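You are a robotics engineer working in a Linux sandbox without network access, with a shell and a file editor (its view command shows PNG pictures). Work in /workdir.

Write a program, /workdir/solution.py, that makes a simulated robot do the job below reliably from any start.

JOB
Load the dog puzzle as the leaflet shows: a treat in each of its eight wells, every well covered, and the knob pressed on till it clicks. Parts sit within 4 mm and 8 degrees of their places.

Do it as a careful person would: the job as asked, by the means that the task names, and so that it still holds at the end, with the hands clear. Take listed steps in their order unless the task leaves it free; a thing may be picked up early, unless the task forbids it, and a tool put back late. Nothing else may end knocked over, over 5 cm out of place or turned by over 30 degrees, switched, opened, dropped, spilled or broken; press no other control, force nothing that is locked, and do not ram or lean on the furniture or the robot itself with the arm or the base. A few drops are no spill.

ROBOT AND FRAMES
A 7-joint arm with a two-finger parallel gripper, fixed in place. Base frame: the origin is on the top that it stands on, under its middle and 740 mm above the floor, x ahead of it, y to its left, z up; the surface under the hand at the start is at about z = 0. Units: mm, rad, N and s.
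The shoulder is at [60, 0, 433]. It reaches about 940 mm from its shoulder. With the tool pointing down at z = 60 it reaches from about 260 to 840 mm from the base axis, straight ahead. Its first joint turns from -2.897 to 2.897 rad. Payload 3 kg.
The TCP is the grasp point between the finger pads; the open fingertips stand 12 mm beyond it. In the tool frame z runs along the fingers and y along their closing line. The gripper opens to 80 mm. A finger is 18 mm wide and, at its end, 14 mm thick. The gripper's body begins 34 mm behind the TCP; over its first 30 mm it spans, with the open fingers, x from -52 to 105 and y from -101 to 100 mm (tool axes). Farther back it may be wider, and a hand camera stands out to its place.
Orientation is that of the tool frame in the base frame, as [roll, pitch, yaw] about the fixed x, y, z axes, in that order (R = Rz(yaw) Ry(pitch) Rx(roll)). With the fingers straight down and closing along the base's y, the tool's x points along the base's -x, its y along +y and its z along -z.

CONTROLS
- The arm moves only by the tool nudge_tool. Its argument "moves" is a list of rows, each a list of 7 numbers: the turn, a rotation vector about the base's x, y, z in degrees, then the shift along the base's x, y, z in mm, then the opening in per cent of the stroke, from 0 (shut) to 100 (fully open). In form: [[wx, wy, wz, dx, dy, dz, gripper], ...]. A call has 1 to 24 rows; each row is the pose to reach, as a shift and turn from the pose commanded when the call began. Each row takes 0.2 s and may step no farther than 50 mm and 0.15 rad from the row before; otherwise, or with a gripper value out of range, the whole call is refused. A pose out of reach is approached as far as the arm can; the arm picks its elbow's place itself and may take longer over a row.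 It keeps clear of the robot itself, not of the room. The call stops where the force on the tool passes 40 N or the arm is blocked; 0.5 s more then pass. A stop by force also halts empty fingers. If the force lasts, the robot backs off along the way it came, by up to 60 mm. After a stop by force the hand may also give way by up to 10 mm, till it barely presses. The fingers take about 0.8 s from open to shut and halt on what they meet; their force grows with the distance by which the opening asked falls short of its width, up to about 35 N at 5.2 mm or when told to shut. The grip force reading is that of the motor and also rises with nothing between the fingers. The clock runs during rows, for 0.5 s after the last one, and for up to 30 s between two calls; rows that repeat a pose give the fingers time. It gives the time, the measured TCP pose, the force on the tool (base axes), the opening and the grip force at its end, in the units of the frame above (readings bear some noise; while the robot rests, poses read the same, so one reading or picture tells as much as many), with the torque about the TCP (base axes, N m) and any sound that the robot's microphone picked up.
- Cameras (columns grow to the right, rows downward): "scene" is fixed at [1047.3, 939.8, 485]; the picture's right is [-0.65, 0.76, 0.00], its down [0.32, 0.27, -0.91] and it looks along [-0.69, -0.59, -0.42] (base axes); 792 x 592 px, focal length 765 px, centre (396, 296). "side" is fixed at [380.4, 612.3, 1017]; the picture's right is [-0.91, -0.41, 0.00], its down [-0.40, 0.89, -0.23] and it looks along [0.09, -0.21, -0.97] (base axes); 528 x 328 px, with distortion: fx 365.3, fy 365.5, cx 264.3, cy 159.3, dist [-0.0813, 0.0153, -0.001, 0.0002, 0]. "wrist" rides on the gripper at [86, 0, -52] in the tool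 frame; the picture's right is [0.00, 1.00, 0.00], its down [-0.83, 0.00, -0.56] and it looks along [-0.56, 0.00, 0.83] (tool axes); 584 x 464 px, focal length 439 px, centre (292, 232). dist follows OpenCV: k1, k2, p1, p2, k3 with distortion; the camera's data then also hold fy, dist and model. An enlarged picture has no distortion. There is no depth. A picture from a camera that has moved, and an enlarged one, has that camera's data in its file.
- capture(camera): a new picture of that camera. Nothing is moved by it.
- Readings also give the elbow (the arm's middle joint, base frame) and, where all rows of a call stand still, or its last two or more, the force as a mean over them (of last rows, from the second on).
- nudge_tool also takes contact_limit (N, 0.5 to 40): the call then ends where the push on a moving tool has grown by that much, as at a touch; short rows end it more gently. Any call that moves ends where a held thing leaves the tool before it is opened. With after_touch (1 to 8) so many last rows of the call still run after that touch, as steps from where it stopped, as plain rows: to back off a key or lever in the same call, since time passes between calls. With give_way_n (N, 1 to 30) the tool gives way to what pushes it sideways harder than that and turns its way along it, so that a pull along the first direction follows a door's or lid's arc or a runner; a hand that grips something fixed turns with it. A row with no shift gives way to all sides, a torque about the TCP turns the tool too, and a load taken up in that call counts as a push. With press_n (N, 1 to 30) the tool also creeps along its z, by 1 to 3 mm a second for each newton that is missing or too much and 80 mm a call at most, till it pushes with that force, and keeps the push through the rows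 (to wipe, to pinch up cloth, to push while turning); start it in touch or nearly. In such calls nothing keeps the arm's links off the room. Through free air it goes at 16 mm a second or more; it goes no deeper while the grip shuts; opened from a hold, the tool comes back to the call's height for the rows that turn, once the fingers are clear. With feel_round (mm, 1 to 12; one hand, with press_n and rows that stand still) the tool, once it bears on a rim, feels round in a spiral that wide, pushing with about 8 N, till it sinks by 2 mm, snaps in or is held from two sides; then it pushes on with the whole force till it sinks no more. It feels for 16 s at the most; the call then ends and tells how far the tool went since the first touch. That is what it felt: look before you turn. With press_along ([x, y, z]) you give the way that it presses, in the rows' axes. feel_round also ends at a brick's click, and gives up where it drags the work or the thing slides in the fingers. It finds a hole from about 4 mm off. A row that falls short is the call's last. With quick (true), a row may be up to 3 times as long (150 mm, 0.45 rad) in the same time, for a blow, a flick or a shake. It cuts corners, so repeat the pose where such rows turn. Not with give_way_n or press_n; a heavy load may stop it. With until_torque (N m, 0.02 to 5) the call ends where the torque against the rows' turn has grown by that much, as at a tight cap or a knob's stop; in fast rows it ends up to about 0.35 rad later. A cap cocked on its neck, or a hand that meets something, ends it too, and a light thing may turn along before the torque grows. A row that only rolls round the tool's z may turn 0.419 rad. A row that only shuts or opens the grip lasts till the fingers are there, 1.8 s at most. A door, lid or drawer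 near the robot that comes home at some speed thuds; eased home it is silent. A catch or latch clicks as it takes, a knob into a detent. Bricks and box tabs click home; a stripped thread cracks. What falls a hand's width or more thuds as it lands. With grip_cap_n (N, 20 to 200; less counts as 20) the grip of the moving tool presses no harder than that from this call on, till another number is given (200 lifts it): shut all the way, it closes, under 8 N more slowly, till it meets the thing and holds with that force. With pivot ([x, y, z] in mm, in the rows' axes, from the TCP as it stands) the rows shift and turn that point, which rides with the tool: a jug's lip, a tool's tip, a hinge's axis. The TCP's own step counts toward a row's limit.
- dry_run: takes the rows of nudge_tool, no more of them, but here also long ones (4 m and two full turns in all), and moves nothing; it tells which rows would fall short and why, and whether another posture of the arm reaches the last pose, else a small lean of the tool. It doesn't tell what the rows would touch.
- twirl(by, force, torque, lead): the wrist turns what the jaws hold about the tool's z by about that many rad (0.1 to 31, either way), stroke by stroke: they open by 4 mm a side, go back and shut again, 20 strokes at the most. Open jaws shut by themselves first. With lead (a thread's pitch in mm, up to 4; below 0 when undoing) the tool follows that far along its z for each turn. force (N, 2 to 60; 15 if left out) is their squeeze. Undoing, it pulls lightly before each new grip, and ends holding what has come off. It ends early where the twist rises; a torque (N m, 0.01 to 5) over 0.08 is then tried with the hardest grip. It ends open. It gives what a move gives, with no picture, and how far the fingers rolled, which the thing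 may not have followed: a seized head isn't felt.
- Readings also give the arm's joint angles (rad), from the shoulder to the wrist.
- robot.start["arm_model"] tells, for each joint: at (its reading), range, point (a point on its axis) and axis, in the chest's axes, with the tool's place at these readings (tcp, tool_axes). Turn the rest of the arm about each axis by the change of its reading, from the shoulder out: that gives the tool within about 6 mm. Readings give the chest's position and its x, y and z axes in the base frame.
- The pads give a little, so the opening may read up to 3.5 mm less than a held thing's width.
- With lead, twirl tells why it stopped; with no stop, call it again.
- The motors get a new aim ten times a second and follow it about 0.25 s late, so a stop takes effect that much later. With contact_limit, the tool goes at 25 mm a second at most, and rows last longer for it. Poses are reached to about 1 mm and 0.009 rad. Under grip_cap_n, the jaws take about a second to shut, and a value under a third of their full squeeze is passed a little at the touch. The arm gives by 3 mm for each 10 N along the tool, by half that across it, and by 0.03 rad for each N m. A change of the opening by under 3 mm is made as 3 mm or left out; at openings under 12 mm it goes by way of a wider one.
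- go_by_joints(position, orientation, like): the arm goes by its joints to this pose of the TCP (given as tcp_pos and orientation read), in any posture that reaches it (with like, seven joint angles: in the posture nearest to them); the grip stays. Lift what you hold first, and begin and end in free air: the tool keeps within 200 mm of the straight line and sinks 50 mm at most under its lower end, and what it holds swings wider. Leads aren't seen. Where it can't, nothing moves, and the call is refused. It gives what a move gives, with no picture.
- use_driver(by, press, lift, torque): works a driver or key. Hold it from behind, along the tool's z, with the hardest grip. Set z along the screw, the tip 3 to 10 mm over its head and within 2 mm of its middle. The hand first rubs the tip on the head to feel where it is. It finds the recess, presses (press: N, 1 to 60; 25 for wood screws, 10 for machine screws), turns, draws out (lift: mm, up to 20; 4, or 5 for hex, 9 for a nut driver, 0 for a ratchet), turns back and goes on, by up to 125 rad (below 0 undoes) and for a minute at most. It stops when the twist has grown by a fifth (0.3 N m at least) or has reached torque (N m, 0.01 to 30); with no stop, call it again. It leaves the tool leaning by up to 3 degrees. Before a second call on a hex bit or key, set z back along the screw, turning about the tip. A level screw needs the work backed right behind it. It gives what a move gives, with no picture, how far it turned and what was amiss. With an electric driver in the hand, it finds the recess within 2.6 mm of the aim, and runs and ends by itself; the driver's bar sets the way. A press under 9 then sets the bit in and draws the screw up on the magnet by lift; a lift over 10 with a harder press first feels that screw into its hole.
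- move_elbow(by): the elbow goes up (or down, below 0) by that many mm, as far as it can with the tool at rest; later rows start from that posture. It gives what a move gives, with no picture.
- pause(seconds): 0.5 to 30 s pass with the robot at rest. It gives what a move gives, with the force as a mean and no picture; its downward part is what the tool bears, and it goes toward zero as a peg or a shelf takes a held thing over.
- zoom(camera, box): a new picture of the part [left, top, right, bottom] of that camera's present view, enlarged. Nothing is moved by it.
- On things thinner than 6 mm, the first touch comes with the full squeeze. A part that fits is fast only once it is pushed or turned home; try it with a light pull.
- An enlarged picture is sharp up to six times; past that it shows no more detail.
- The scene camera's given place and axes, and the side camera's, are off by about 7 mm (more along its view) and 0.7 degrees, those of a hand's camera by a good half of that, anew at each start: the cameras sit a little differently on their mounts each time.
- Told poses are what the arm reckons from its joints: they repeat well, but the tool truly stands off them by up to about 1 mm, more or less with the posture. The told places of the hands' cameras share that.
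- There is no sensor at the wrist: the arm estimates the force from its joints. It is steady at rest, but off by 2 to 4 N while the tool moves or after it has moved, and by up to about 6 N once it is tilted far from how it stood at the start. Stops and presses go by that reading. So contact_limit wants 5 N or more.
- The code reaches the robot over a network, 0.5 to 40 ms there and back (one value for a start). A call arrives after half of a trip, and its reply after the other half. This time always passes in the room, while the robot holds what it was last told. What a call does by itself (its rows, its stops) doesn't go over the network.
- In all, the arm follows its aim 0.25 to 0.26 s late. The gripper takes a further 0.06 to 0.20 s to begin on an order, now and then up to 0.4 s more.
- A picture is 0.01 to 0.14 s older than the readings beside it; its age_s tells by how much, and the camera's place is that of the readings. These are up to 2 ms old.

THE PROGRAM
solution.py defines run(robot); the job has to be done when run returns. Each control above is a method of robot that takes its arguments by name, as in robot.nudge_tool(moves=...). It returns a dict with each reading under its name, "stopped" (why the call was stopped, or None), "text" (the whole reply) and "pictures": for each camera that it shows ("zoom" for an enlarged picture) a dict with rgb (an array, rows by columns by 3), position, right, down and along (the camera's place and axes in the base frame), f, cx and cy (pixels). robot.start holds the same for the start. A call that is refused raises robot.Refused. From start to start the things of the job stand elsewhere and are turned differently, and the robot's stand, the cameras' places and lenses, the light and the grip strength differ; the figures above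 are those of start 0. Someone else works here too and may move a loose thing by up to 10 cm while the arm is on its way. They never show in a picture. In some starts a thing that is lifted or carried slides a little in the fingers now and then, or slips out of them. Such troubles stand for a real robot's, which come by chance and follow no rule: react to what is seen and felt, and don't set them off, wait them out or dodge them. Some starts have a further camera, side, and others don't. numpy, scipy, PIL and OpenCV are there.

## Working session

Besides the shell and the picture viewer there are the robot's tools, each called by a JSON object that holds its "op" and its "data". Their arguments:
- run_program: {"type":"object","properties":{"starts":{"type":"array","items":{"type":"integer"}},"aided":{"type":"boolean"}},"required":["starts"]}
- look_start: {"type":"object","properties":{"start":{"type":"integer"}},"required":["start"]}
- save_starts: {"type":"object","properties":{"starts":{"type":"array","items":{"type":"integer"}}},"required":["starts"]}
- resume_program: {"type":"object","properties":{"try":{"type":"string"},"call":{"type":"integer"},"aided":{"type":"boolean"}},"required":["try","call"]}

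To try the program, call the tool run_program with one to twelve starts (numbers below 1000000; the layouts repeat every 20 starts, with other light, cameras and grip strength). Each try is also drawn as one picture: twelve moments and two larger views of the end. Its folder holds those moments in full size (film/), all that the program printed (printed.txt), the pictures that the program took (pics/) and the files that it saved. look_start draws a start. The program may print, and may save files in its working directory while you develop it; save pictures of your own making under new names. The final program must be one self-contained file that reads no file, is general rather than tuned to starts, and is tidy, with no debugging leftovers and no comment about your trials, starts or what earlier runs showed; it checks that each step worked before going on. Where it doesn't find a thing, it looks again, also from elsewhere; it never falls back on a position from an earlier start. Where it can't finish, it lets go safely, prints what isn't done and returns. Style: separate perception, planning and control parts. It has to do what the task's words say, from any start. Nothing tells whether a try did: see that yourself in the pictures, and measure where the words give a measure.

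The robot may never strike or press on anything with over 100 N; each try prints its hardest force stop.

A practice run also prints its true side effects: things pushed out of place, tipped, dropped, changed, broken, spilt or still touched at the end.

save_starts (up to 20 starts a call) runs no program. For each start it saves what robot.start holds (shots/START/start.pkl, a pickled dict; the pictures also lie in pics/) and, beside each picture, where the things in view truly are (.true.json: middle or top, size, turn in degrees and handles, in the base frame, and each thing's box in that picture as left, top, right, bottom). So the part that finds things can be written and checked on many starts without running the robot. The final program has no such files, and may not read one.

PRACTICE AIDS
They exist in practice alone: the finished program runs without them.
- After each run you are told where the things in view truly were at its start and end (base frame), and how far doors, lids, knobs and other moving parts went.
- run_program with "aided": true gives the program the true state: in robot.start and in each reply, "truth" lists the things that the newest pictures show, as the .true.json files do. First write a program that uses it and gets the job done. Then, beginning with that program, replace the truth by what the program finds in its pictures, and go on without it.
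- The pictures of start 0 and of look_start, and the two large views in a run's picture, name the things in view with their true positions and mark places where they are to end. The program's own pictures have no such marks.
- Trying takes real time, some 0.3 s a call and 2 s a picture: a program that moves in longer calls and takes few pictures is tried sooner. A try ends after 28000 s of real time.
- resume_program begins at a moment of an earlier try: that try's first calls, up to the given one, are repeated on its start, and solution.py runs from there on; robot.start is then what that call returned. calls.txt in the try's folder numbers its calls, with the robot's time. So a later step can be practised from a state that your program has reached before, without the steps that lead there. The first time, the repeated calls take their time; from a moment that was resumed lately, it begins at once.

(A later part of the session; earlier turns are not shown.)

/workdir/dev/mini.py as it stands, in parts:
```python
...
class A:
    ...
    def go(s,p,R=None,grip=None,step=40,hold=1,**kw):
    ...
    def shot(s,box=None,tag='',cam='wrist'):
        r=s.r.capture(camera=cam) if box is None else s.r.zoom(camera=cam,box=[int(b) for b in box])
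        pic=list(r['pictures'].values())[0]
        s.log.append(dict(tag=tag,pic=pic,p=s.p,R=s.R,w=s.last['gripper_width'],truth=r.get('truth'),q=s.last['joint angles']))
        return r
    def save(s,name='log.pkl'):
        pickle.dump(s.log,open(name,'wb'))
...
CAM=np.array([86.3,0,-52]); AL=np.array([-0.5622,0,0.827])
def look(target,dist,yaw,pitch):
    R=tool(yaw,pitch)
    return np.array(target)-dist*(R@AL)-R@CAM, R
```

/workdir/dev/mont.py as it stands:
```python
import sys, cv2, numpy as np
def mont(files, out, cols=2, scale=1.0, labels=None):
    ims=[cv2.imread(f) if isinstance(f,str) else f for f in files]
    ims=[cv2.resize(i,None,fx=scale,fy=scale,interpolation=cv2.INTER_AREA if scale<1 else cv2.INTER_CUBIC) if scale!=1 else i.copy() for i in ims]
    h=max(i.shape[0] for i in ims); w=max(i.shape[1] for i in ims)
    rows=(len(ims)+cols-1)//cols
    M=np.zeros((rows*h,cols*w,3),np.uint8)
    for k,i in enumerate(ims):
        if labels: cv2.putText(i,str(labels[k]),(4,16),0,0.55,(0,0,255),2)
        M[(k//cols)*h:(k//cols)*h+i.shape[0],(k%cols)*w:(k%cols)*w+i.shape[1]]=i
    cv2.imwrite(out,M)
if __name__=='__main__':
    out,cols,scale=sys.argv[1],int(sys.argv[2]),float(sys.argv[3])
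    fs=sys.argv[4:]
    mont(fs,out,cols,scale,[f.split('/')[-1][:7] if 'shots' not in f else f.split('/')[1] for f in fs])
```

{"op": "run_program", "data": {"starts": [0], "aided": true}}

```text
start 0: the program ran to its end; ended at 24 s after 58 calls; force stops 0; side effects: none; picture: runs/003_start0/film.png
truly, at the start (base frame, mm): dog puzzle base middle [410.0, 355.0, 34.0], turned -180.0 degrees; meaty dog treat middle [700.0, 393.0, 8.0], turned -78.0 degrees; meaty dog treat middle [559.0, 230.0, 16.0], turned 13.0 degrees; meaty dog treat middle [520.0, 225.0, 16.0], turned -48.0 degrees; meaty dog treat middle [644.0, 258.0, 16.0], turned -99.0 degrees; meaty dog treat middle [591.0, 448.0, 16.0], turned -171.0 degrees; meaty dog treat middle [610.0, 191.0, 8.0], turned 30.0 degrees; meaty dog treat middle [457.0, 211.0, 8.0], turned 111.0 degrees; meaty dog treat middle [696.0, 286.0, 8.0], turned -86.0 degrees; sliding cover middle [705.0, 507.0, 18.0], turned -60.0 degrees; sliding cover middle [540.0, 508.0, 22.0], turned -180.0 degrees; stop block middle [453.0, 551.0, 24.0], turned -1.0 degrees; hiding cup middle [179.0, 257.0, 30.0], turned -46.0 degrees; hiding cup middle [200.0, 350.0, 30.0], turned -180.0 degrees; hiding cup middle [200.0, 430.0, 30.0], turned -180.0 degrees; swivel bone middle [184.0, 534.0, 15.0], turned 55.0 degrees
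truly, at the end (base frame, mm): dog puzzle base middle [410.0, 355.0, 34.0], turned -180.0 degrees; meaty dog treat middle [700.0, 393.0, 8.0], turned -78.0 degrees; meaty dog treat middle [559.0, 230.0, 16.0], turned 13.0 degrees; meaty dog treat middle [520.0, 225.0, 16.0], turned -48.0 degrees; meaty dog treat middle [644.0, 258.0, 16.0], turned -99.0 degrees; meaty dog treat middle [591.0, 448.0, 16.0], turned -171.0 degrees; meaty dog treat middle [610.0, 191.0, 8.0], turned 30.0 degrees; meaty dog treat middle [457.0, 211.0, 8.0], turned 111.0 degrees; meaty dog treat middle [696.0, 286.0, 8.0], turned -86.0 degrees; sliding cover middle [705.0, 507.0, 18.0], turned -60.0 degrees; sliding cover middle [540.0, 508.0, 22.0], turned -180.0 degrees; stop block middle [453.0, 551.0, 24.0], turned -1.0 degrees; hiding cup middle [179.0, 257.0, 30.0], turned -46.0 degrees; hiding cup middle [200.0, 350.0, 30.0], turned -180.0 degrees; hiding cup middle [200.0, 430.0, 30.0], turned -180.0 degrees; swivel bone middle [184.0, 534.0, 15.0], turned 55.0 degrees
1, 0.391] None [] t 5.3
go [451.3 355.  276.6] -> [451.3, 355.1, 276.8] err [0.03 0.1  0.17] [ 0.08 -0.2  -0.08] F [-2.6, 0.2, -1.1] w 80.0 0.1 q [0.838, 0.426, -0.239, 1.885, 0.424, 1.377, 0.396] None [] t 6.2
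go [397.5 342.5 279.5] -> [397.9, 342.5, 279.8] err [0.41 0.01 0.28] [-0.21 -0.29  0.03] F [0.1, 0.6, -2.4] w 80.0 0.0 q [0.948, 0.206, -0.157, 2.178, 0.03, 1.108, -0.016] None [] t 8.2
go [397.5 342.5 279.5] -> [397.4, 343.1, 278.8] err [-0.09  0.61 -0.72] [ 0.14 -0.02 -0.02] F [-0.2, 0.2, -2.1] w 80.0 0.0 q [0.944, 0.208, -0.155, 2.178, 0.038, 1.107, -0.023] None [] t 9.1
go [410.  396.3 276.6] -> [409.9, 396.1, 276.4] err [-0.1  -0.17 -0.23] [-0.32  0.17 -0.01] F [-0.1, 0.5, -0.8] w 80.0 0.0 q [1.058, 0.424, -0.106, 1.883, -0.295, 1.351, -0.48] None [] t 11.1
go [410.  396.3 276.6] -> [410.1, 396.1, 276.9] err [ 0.1  -0.17  0.27] [ 0.02 -0.27 -0.12] F [-0.2, 0.6, -0.7] w 80.0 0.0 q [1.059, 0.419, -0.106, 1.89, -0.298, 1.342, -0.475] None [] t 12.0
go [410.  255.8 258.9] -> [409.6, 255.2, 259.3] err [-0.4  -0.57  0.39] [0.29 0.02 0.05] F [-1.2, 0.9, -0.1] w 80.0 0.1 q [0.815, -0.026, -0.187, 2.621, -0.002, 0.545, -0.941] None [] t 13.9
go [410.  255.8 258.9] -> [410.6, 255.9, 259.1] err [0.6  0.13 0.19] [0.23 0.09 0.05] F [-1.3, 0.7, 0.0] w 80.0 0.1 q [0.815, -0.023, -0.187, 2.616, -0.002, 0.548, -0.939] None [] t 14.8
go [422.5 342.5 279.5] -> [421.8, 343.4, 279.2] err [-0.71  0.91 -0.32] [-0.3  -0.42  0.23] F [-0.3, 0.4, -0.9] w 80.0 0.0 q [0.913, 0.113, -0.073, 2.363, -0.522, 0.754, -1.121] None [] t 17.0
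go [422.5 342.5 279.5] -> [422.7, 342.4, 279.0] err [ 0.19 -0.09 -0.52] [ 0.14  0.02 -0.35] F [0.2, 0.4, -0.7] w 80.0 0.1 q [0.909, 0.113, -0.075, 2.363, -0.51, 0.75, -1.124] None [] t 17.9
go [509.2 355.  258.9] -> [509.2, 354.8, 259.1] err [-0.03 -0.2   0.19] [-0.09  0.11  0.11] F [-0.4, -0.6, 0.0] w 80.0 0.2 q [0.641, 0.312, 0.03, 2.133, -0.014, 0.698, -2.464] None [] t 20.2
go [509.2 355.  258.9] -> [509.1, 354.9, 259.3] err [-0.13 -0.1   0.39] [-0.09 -0.    0.11] F [-0.4, -0.6, 0.0] w 80.0 0.0 q [0.641, 0.312, 0.028, 2.135, -0.016, 0.696, -2.463] None [] t 21.1
go [368.7 355.  276.6] -> [368.7, 355.0, 276.6] err [-0.03 -0.   -0.03] [ 0.08 -0.21  0.17] F [1.0, 0.4, -0.1] w 80.0 0.1 q [0.977, -0.009, -0.089, 2.587, -1.26, 0.475, -1.126] None [] t 22.9
go [368.7 355.  276.6] -> [369.1, 355.0, 276.4] err [ 0.37 -0.   -0.23] [ 0.08 -0.09  0.17] F [1.0, 0.3, 0.0] w 80.0 0.1 q [0.976, -0.007, -0.089, 2.587, -1.257, 0.475, -1.129] None [] t 23.9
```

```bash
cd /workdir; ls runs runs/*3*_start0 runs/*3*_start0/pics | head -40; cut -c1-330 runs/*3*_start0/printed.txt
```

```text
runs:
002_start0
003_start0

runs/003_start0:
calls.txt
film
film.png
log.pkl
pics
printed.txt
solution.py

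runs/003_start0/pics:
000_scene.json
000_scene.png
000_side.json
000_side.png
000_wrist.json
000_wrist.png
002_wrist.json
002_wrist.png
005_wrist.json
005_wrist.png
006_zoom.json
006_zoom.png
007_zoom.json
007_zoom.png
008_zoom.json
008_zoom.png
009_zoom.json
009_zoom.png
013_wrist.json
013_wrist.png
014_zoom.json
014_zoom.png
015_zoom.json
015_zoom.png
016_zoom.json
016_zoom.png
go [271.4 355.  316.8] -> [271.7, 354.9, 316.7] err [ 0.28 -0.1  -0.1 ] [-0.09  0.   -0.03] F [-1.3, 0.3, 0.9] w 80.0 0.1 q [1.11, -0.222, -0.08, 2.646, -0.026, 0.717, 1.052] None [] t 1.4
clock: 1.4
tcp_pos: [271.7, 354.9, 316.7]
orientation: [-3.14, 0.0, 3.141]
force: [-1.3, 0.3, 0.9]
wrist_torque: [0.02, -0.08, 0.13]
gripper_width: 80.0
gripper_force: 0.1
joint angles: [1.11, -0.222, -0.08, 2.646, -0.026, 0.717, 1.052]
elbow: [71.0, 7.0, 758.9]
joints allow a turn about the tool's z of: [1.047, -5.411]
chest position: [-0.2, 0.2, 433.0]
chest axes: [[1.0, 0.0, 0.0], [0.0, 1.0, 0.0], [0.0, 0.0, 1.0]]
taken ['stopped', 'text', 'taken', 'truth', 'pictures']
go [310.8 355.  258.9] -> [311.2, 355.3, 258.8] err [ 0.43  0.3  -0.11] [-0.09  0.06 -0.03] F [-1.5, 0.4, 0.9] w 80.0 0.1 q [1.072, -0.019, -0.117, 2.611, -0.003, 0.552, 0.958] None [] t 2.5
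go [310.8 355.  258.9] -> [310.2, 354.4, 258.7] err [-0.57 -0.6  -0.21] [-0.09  0.   -0.03] F [-1.6, 0.3, 0.3] w 80.0 0.1 q [1.072, -0.021, -0.117, 2.615, -0.005, 0.55, 0.96] None [] t 3.4
go [451.3 355.  276.6] -> [451.1, 355.1, 276.9] err [-0.17  0.1   0.27] [0.41 0.21 0.04] F [-2.7, 0.3, -1.0] w 80.0 0.0 q [0.834, 0.428, -0.237, 1.885, 0.431, 1.381, 0.391] None [] t 5.3
go [451.3 355.  276.6] -> [451.3, 355.1, 276.8] err [0.03 0.1  0.17] [ 0.08 -0.2  -0.08] F [-2.6, 0.2, -1.1] w 80.0 0.1 q [0.838, 0.426, -0.239, 1.885, 0.424, 1.377, 0.396] None [] t 6.2
go [397.5 342.5 279.5] -> [397.9, 342.5, 279.8] err [0.41 0.01 0.28] [-0.21 -0.29  0.03] F [0.1, 0.6, -2.4] w 80.0 0.0 q [0.948, 0.206, -0.157, 2.178, 0.03, 1.108, -0.016] None [] t 8.2
go [397.5 342.5 279.5] -> [397.4, 343.1, 278.8] err [-0.09  0.61 -0.72] [ 0.14 -0.02 -0.02] F [-0.2, 0.2, -2.1] w 80.0 0.0 q [0.944, 0.208, -0.155, 2.178, 0.038, 1.107, -0.023] None [] t 9.1
go [410.  396.3 276.6] -> [409.9, 396.1, 276.4] err [-0.1  -0.17 -0.23] [-0.32  0.17 -0.01] F [-0.1, 0.5, -0.8] w 80.0 0.0 q [1.058, 0.424, -0.106, 1.883, -0.295, 1.351, -0.48] None [] t 11.1
go [410.  396.3 276.6] -> [410.1, 396.1, 276.9] err [ 0.1  -0.17  0.27] [ 0.02 -0.27 -0.12] F [-0.2, 0.6, -0.7] w 80.0 0.0 q [1.059, 0.419, -0.106, 1.89, -0.298, 1.342, -0.475] None [] t 12.0
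go [410.  255.8 258.9] -> [409.6, 255.2, 259.3] err [-0.4  -0.57  0.39] [0.29 0.02 0.05] F [-1.2, 0.9, -0.1] w 80.0 0.1 q [0.815, -0.026, -0.187, 2.621, -0.002, 0.545, -0.941] None [] t 13.9
go [410.  255.8 258.9] -> [410.6, 255.9, 259.1] err [0.6  0.13 0.19] [0.23 0.09 0.05] F [-1.3, 0.7, 0.0] w 80.0 0.1 q [0.815, -0.023, -0.187, 2.616, -0.002, 0.548, -0.939] None [] t 14.8
go [422.5 342.5 279.5] -> [421.8, 343.4, 279.2] err [-0.71  0.91 -0.32] [-0.3  -0.42  0.23] F [-0.3, 0.4, -0.9] w 80.0 0.0 q [0.913, 0.113, -0.073, 2.363, -0.522, 0.754, -1.121] None [] t 17.0
go [422.5 342.5 279.5] -> [422.7, 342.4, 279.0] err [ 0.19 -0.09 -0.52] [ 0.14  0.02 -0.35] F [0.2, 0.4, -0.7] w 80.0 0.1 q [0.909, 0.113, -0.075, 2.363, -0.51, 0.75, -1.124] None [] t 17.9
go [509.2 355.  258.9] -> [509.2, 354.8, 259.1] err [-0.03 -0.2   0.19] [-0.09  0.11  0.11] F [-0.4, -0.6, 0.0] w 80.0 0.2 q [0.641, 0.312, 0.03, 2.133, -0.014, 0.698, -2.464] None [] t 20.2
go [509.2 355.  258.9] -> [509.1, 354.9, 259.3] err [-0.13 -0.1   0.39] [-0.09 -0.    0.11] F [-0.4, -0.6, 0.0] w 80.0 0.0 q [0.641, 0.312, 0.028, 2.135, -0.016, 0.696, -2.463] None [] t 21.1
go [368.7 355.  276.6] -> [368.7, 355.0, 276.6] err [-0.03 -0.   -0.03] [ 0.08 -0.21  0.17] F [1.0, 0.4, -0.1] w 80.0 0.1 q [0.977, -0.009, -0.089, 2.587, -1.26, 0.475, -1.126] None [] t 22.9
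go [368.7 355.  276.6] -> [369.1, 355.0, 276.4] err [ 0.37 -0.   -0.23] [ 0.08 -0.09  0.17] F [1.0, 0.3, 0.0] w 80.0 0.1 q [0.976, -0.007, -0.089, 2.587, -1.257, 0.475, -1.129] None [] t 23.9
```

```bash
cd /workdir; ls runs/003_start0/pics/*.png | tr '\n' ' '; python3 dev/mont.py dev/img/a.png 3 1 runs/003_start0/pics/{005,013,020,027,034,041,048,055,002}_wrist.png || true
```

```text
runs/003_start0/pics/000_scene.png runs/003_start0/pics/000_side.png runs/003_start0/pics/000_wrist.png runs/003_start0/pics/002_wrist.png runs/003_start0/pics/005_wrist.png runs/003_start0/pics/006_zoom.png runs/003_start0/pics/007_zoom.png runs/003_start0/pics/008_zoom.png runs/003_start0/pics/009_zoom.png runs/003_start0/pics/013_wrist.png runs/003_start0/pics/014_zoom.png runs/003_start0/pics/015_zoom.png runs/003_start0/pics/016_zoom.png runs/003_start0/pics/017_zoom.png runs/003_start0/pics/020_wrist.png runs/003_start0/pics/021_zoom.png runs/003_start0/pics/022_zoom.png runs/003_start0/pics/023_zoom.png runs/003_start0/pics/024_zoom.png runs/003_start0/pics/028_wrist.png runs/003_start0/pics/029_zoom.png runs/003_start0/pics/030_zoom.png runs/003_start0/pics/031_zoom.png runs/003_start0/pics/032_zoom.png runs/003_start0/pics/035_wrist.png runs/003_start0/pics/036_zoom.png runs/003_start0/pics/037_zoom.png runs/003_start0/pics/038_zoom.png runs/003_start0/pics/039_zoom.png runs/003_start0/pics/043_wrist.png runs/003_start0/pics/044_zoom.png runs/003_start0/pics/045_zoom.png runs/003_start0/pics/046_zoom.png runs/003_start0/pics/047_zoom.png runs/003_start0/pics/050_wrist.png runs/003_start0/pics/051_zoom.png runs/003_start0/pics/052_zoom.png runs/003_start0/pics/053_zoom.png runs/003_start0/pics/054_zoom.png runs/003_start0/pics/058_wrist.png runs/003_start0/pics/059_zoom.png runs/003_start0/pics/060_zoom.png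 runs/003_start0/pics/061_zoom.png runs/003_start0/pics/062_zoom.png [ WARN:0@0.051] global loadsave.cpp:275 findDecoder imread_('runs/003_start0/pics/027_wrist.png'): can't open/read file: check file path/integrity
[ WARN:0@0.051] global loadsave.cpp:275 findDecoder imread_('runs/003_start0/pics/034_wrist.png'): can't open/read file: check file path/integrity
[ WARN:0@0.051] global loadsave.cpp:275 findDecoder imread_('runs/003_start0/pics/041_wrist.png'): can't open/read file: check file path/integrity
[ WARN:0@0.051] global loadsave.cpp:275 findDecoder imread_('runs/003_start0/pics/048_wrist.png'): can't open/read file: check file path/integrity
[ WARN:0@0.051] global loadsave.cpp:275 findDecoder imread_('runs/003_start0/pics/055_wrist.png'): can't open/read file: check file path/integrity
Traceback (most recent call last):
  File "/workdir/dev/mont.py", line 15, in <module>
    mont(fs,out,cols,scale,[f.split('/')[-1][:7] if 'shots' not in f else f.split('/')[1] for f in fs])
    ~~~~^^^^^^^^^^^^^^^^^^^^^^^^^^^^^^^^^^^^^^^^^^^^^^^^^^^^^^^^^^^^^^^^^^^^^^^^^^^^^^^^^^^^^^^^^^^^^^^
  File "/workdir/dev/mont.py", line 4, in mont
    ims=[cv2.resize(i,None,fx=scale,fy=scale,interpolation=cv2.INTER_AREA if scale<1 else cv2.INTER_CUBIC) if scale!=1 else i.copy() for i in ims]
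                                                                                                                            ^^^^^^
AttributeError: 'NoneType' object has no attribute 'copy'
```

```bash
cd /workdir; python3 dev/mont.py dev/img/a.png 3 1 runs/003_start0/pics/0[0-9][2-9]_wrist.png runs/003_start0/pics/0{20,50}_wrist.png;  python3 dev/mont.py dev/img/b.png 2 1.4 runs/003_start0/pics/01[4-7]_zoom.png
```

```text
(no output)
```

View /workdir/dev/img/a.png

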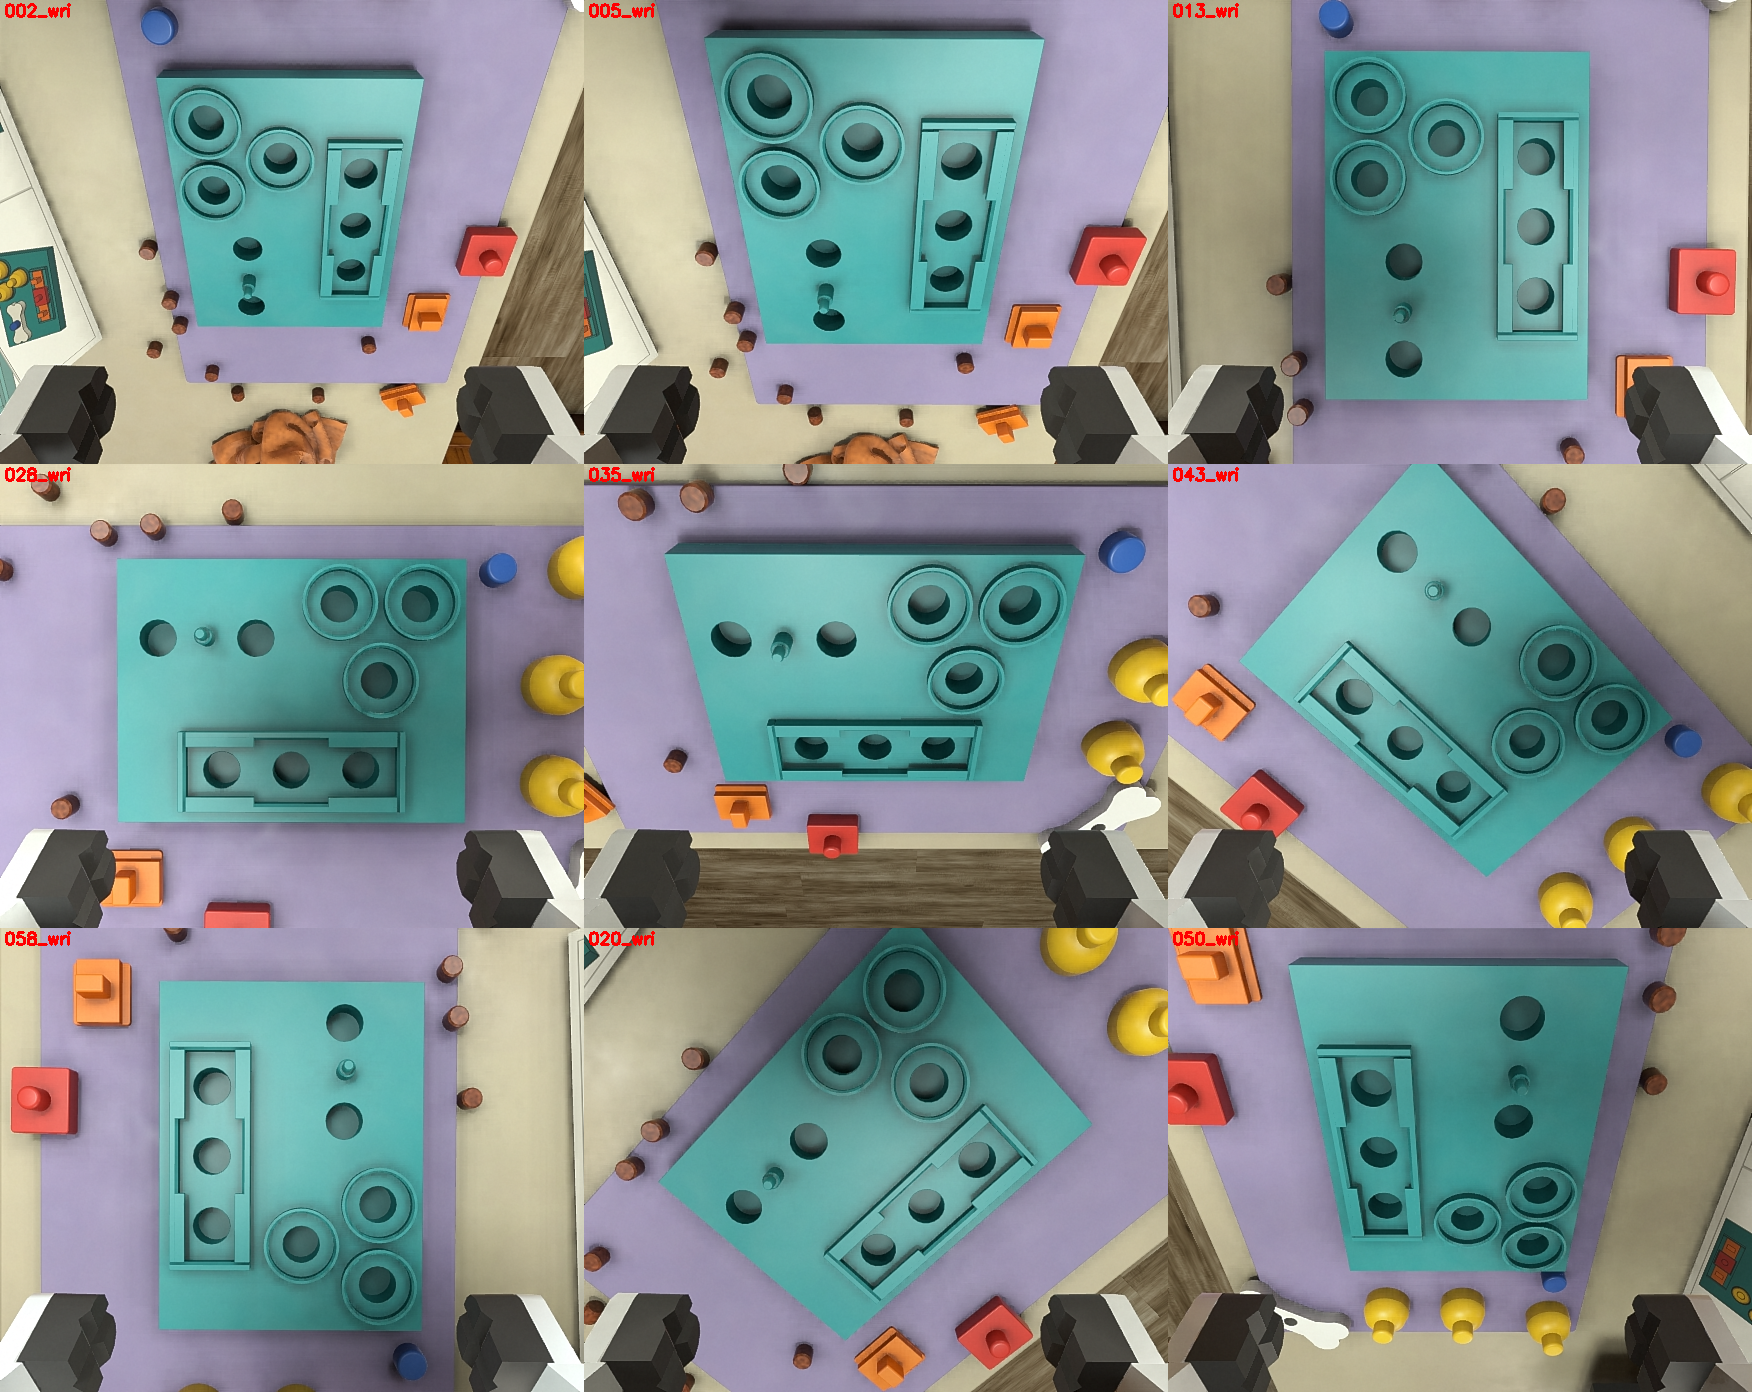

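View /workdir/dev/img/b.png

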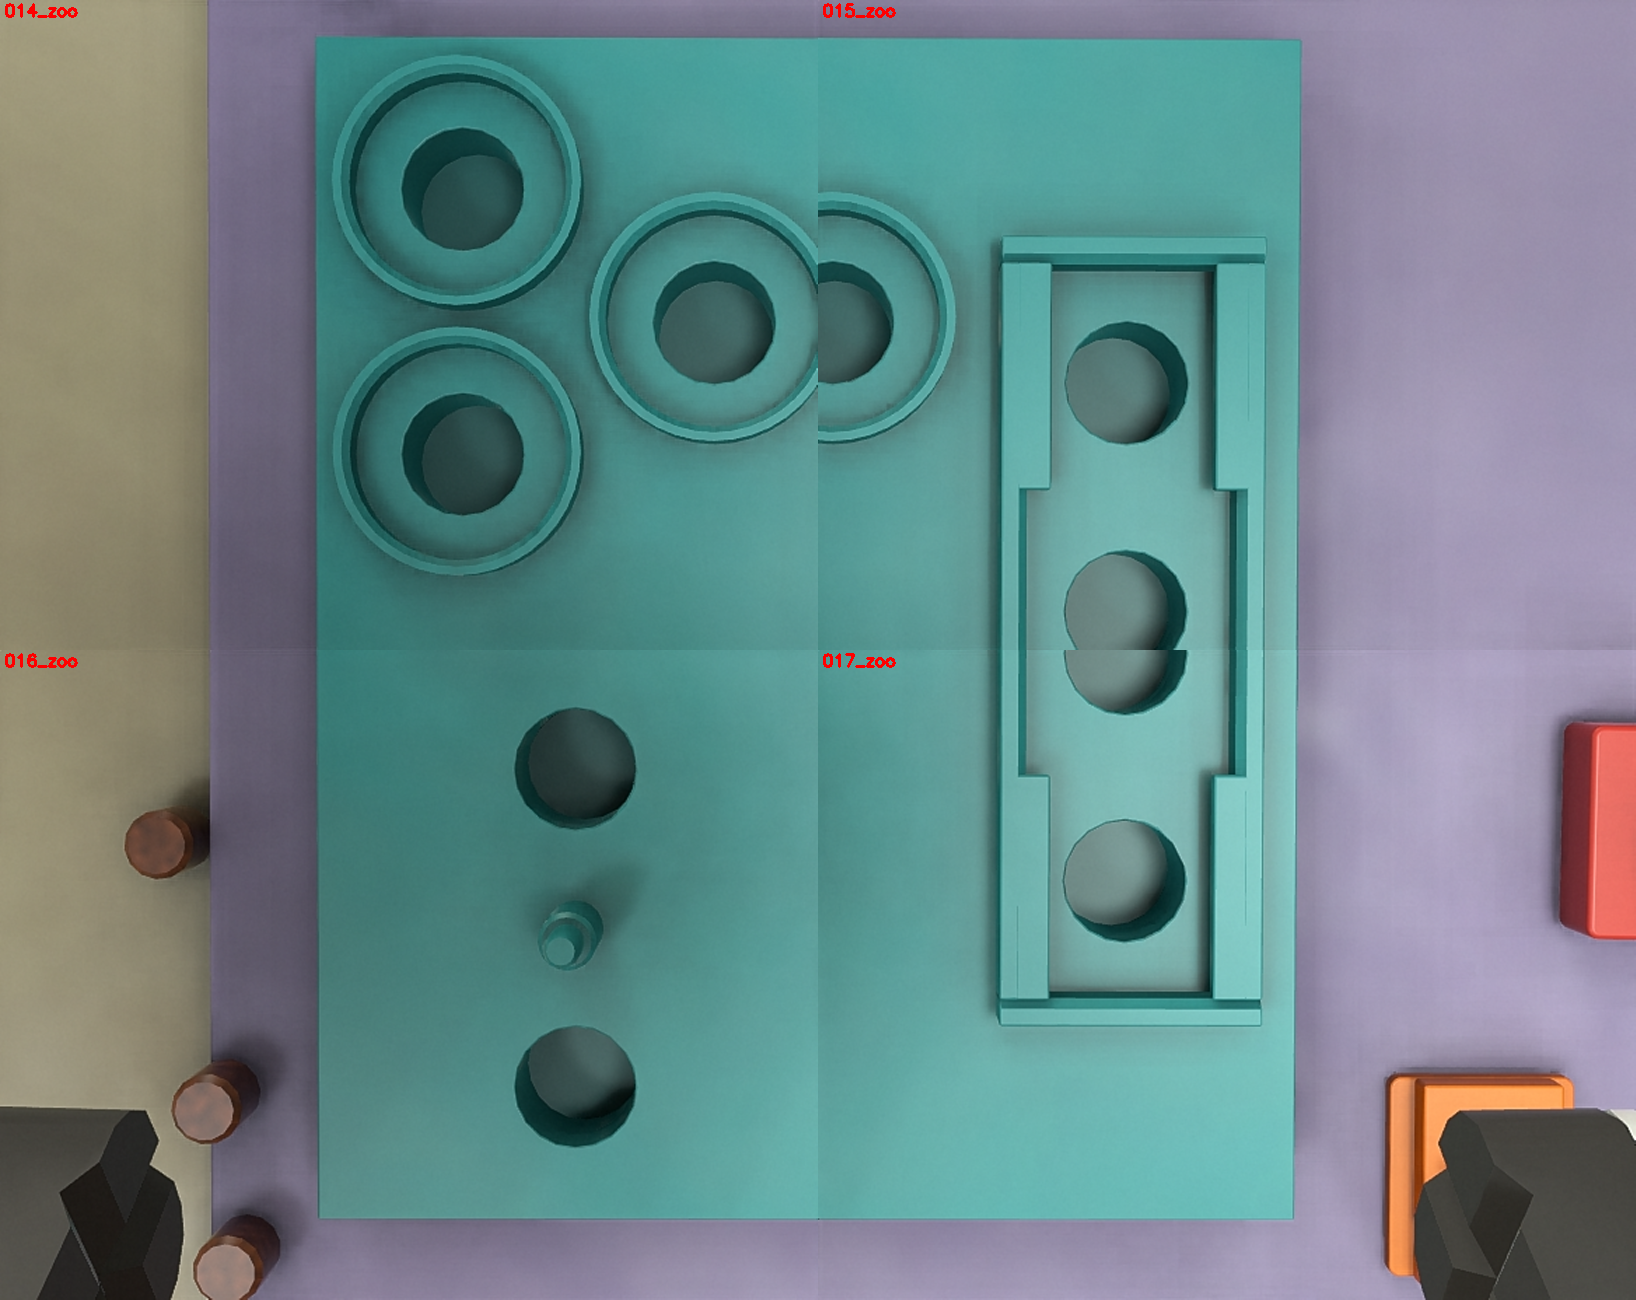

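```bash
cd /workdir; cat dev/mini.py > solution.py; cat >> solution.py <<'EOF'
def zoomon(a,P,half,tag):
    R=a.R; c=a.p+R@CAM
    right=R[:,1]; al=R@AL; down=np.cross(al,right)
    d=np.array(P)-c; z=d@al
    u=292+439.3*(d@right)/z; v=232+439.3*(d@down)/z
    h=439.3*half/z
    box=[max(0,u-h*1.26),max(0,v-h),min(584,u+h*1.26),min(464,v+h)]
    if box[2]-box[0]>20 and box[3]-box[1]>20: a.shot(box,tag=tag)
def run(robot):
    a=A(robot)
    T={'slider':([540,508,20],42),'block':([453,551,24],44),'treat':([591,448,16],22),'cup':([200,430,30],42),'bone':([184,534,15],72),'knob':([273,268,18],28),'post':([473,313,48],26),'chan':([410,415,42],45),'chanend':([480,415,42],40),'ring':([340,347,40],42)}
    for name,(P,half) in T.items():
        views=[(180,34),(180,0),(180,-20),(270,0),(270,-20)] if name not in('knob','cup','bone') else [(200,34),(290,0),(290,-20),(360,0),(360,-20)]
        for yaw,pitch in views:
            p,R=look(P,260 if pitch>=0 else 300,yaw,pitch)
            if a.p[2]<180: a.go([a.p[0],a.p[1],190])
            for k in range(3):
                a.go([p[0],p[1],max(p[2],190)],R)
                if np.linalg.norm(a.p[:2]-p[:2])<3: break
            a.go(p,R)
            a.shot(tag=f'{name} {yaw},{pitch} full')
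            zoomon(a,P,half,f'{name} {yaw},{pitch}')
    a.save()
EOF
```

```text
(no output)
```

{"op": "run_program", "data": {"starts": [0]}}

```text
start 0: the program ran to its end; ended at 183 s after 216 calls; force stops 0; side effects: none; picture: runs/004_start0/film.png
truly, at the start (base frame, mm): dog puzzle base middle [410.0, 355.0, 34.0], turned -180.0 degrees; meaty dog treat middle [700.0, 393.0, 8.0], turned -78.0 degrees; meaty dog treat middle [559.0, 230.0, 16.0], turned 13.0 degrees; meaty dog treat middle [520.0, 225.0, 16.0], turned -48.0 degrees; meaty dog treat middle [644.0, 258.0, 16.0], turned -99.0 degrees; meaty dog treat middle [591.0, 448.0, 16.0], turned -171.0 degrees; meaty dog treat middle [610.0, 191.0, 8.0], turned 30.0 degrees; meaty dog treat middle [457.0, 211.0, 8.0], turned 111.0 degrees; meaty dog treat middle [696.0, 286.0, 8.0], turned -86.0 degrees; sliding cover middle [705.0, 507.0, 18.0], turned -60.0 degrees; sliding cover middle [540.0, 508.0, 22.0], turned -180.0 degrees; stop block middle [453.0, 551.0, 24.0], turned -1.0 degrees; hiding cup middle [179.0, 257.0, 30.0], turned -46.0 degrees; hiding cup middle [200.0, 350.0, 30.0], turned -180.0 degrees; hiding cup middle [200.0, 430.0, 30.0], turned -180.0 degrees; swivel bone middle [184.0, 534.0, 15.0], turned 55.0 degrees
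truly, at the end (base frame, mm): dog puzzle base middle [410.0, 355.0, 34.0], turned -180.0 degrees; meaty dog treat middle [700.0, 393.0, 8.0], turned -78.0 degrees; meaty dog treat middle [559.0, 230.0, 16.0], turned 13.0 degrees; meaty dog treat middle [520.0, 225.0, 16.0], turned -48.0 degrees; meaty dog treat middle [644.0, 258.0, 16.0], turned -99.0 degrees; meaty dog treat middle [591.0, 448.0, 16.0], turned -171.0 degrees; meaty dog treat middle [610.0, 191.0, 8.0], turned 30.0 degrees; meaty dog treat middle [457.0, 211.0, 8.0], turned 111.0 degrees; meaty dog treat middle [696.0, 286.0, 8.0], turned -86.0 degrees; sliding cover middle [705.0, 507.0, 18.0], turned -60.0 degrees; sliding cover middle [540.0, 508.0, 22.0], turned -180.0 degrees; stop block middle [453.0, 551.0, 24.0], turned -1.0 degrees; hiding cup middle [179.0, 257.0, 30.0], turned -46.0 degrees; hiding cup middle [200.0, 350.0, 30.0], turned -180.0 degrees; hiding cup middle [200.0, 430.0, 30.0], turned -180.0 degrees; swivel bone middle [184.0, 534.0, 15.0], turned 55.0 degrees
2] None [] t 161.9
go [480.  355.1 205. ] -> [480.2, 355.0, 205.5] err [ 0.2  -0.13  0.48] [ 0.4   0.09 -0.24] F [-0.7, 0.0, -1.0] w 80.0 0.1 q [0.347, 0.396, 0.34, 2.218, -0.234, 0.557, -0.705] None [] t 162.8
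go [480.  270.5 198.1] -> [479.4, 270.5, 197.8] err [-0.6  -0.04 -0.3 ] [-0.4  -0.19  0.15] F [-1.2, 0.4, 0.1] w 80.0 0.0 q [-0.232, 0.368, 0.744, 2.498, 0.276, 0.216, -1.381] None [] t 164.2
go [480.  270.5 198.1] -> [480.4, 270.6, 198.0] err [ 0.4   0.06 -0.1 ] [-0.    0.19  0.06] F [-1.9, -0.3, 0.5] w 80.0 0.1 q [-0.243, 0.375, 0.752, 2.492, 0.281, 0.223, -1.388] None [] t 165.1
go [381.5 347.  208.6] -> [381.7, 346.5, 209.0] err [ 0.18 -0.5   0.37] [-0.17 -0.19 -0.26] F [-1.8, 0.3, -1.3] w 80.0 0.1 q [0.379, 0.408, 0.326, 2.154, 0.278, 1.079, 0.524] None [] t 168.5
go [381.5 347.  208.6] -> [380.8, 347.3, 207.7] err [-0.72  0.3  -0.93] [ 0.27  0.09 -0.21] F [-1.8, -0.9, -0.8] w 80.0 0.1 q [0.375, 0.412, 0.328, 2.152, 0.283, 1.077, 0.515] None [] t 169.4
go [280.1 347.  203. ] -> [280.8, 347.1, 204.1] err [0.67 0.1  1.08] [-0.32 -0.11 -0.02] F [-0.3, 0.6, 0.9] w 80.0 0.1 q [0.653, 0.094, 0.335, 2.688, -0.096, 0.372, 1.077] None [] t 171.2
go [280.1 347.  203. ] -> [280.1, 346.8, 202.6] err [-0.03 -0.2  -0.42] [-0.38  0.   -0.09] F [0.4, 0.5, 0.6] w 80.0 0.0 q [0.653, 0.098, 0.333, 2.688, -0.098, 0.368, 1.077] None [] t 172.1
go [195.5 347.  196.1] -> [195.7, 347.1, 196.1] err [ 0.16  0.1  -0.  ] [0.09 0.06 0.24] F [1.6, 0.1, -0.5] w 80.0 0.0 q [2.751, 0.293, -1.415, 2.855, -0.305, 0.166, 1.651] None [] t 175.1
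go [195.5 347.  196.1] -> [195.6, 347.2, 196.0] err [ 0.06  0.2  -0.1 ] [0.09 0.06 0.24] F [1.3, 0.1, -0.7] w 80.0 0.1 q [2.751, 0.293, -1.414, 2.855, -0.304, 0.166, 1.649] None [] t 176.0
go [340.  287.1 203. ] -> [339.5, 287.2, 202.7] err [-0.5   0.07 -0.32] [-0.11  0.09 -0.18] F [-1.3, 0.1, -0.4] w 80.0 0.0 q [1.531, 0.093, -0.696, 2.721, 0.169, 0.358, -0.89] None [] t 179.2
go [340.  287.1 203. ] -> [340.0, 286.4, 203.6] err [ 0.   -0.73  0.58] [-0.11 -0.02 -0.18] F [-0.4, 0.1, 0.0] w 80.0 0.1 q [1.532, 0.089, -0.7, 2.721, 0.161, 0.358, -0.885] None [] t 180.1
go [340.  202.5 196.1] -> [340.4, 202.6, 195.8] err [ 0.4   0.06 -0.3 ] [-0.   -0.3   0.17] F [-0.1, -0.4, 0.8] w 80.0 0.1 q [1.302, -0.009, -0.592, 2.85, 1.332, 0.264, -2.159] None [] t 181.7
go [340.  202.5 196.1] -> [340.3, 202.4, 195.6] err [ 0.3  -0.14 -0.5 ] [0.4  0.09 0.25] F [-0.4, -1.0, 0.7] w 80.0 0.1 q [1.299, -0.009, -0.595, 2.85, 1.332, 0.274, -2.164] None [] t 182.6
```

```bash
cd /workdir; cat > dev/show.py <<'EOF'
import pickle,sys,cv2
sys.path.insert(0,'dev'); from mont import mont
L=pickle.load(open('runs/004_start0/log.pkl','rb'))
for out,names in (('a',['slider','block','treat']),('b',['cup','bone','knob']),('c',['post','chan','chanend','ring'])):
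    S=[l for l in L if l['tag'].split()[0] in names and 'full' not in l['tag']]
    mont([l['pic']['rgb'][...,::-1] for l in S],f'dev/img/{out}.png',5,0.66,[l['tag'] for l in S])
EOF
python3 dev/show.py
```

```text
(no output)
```

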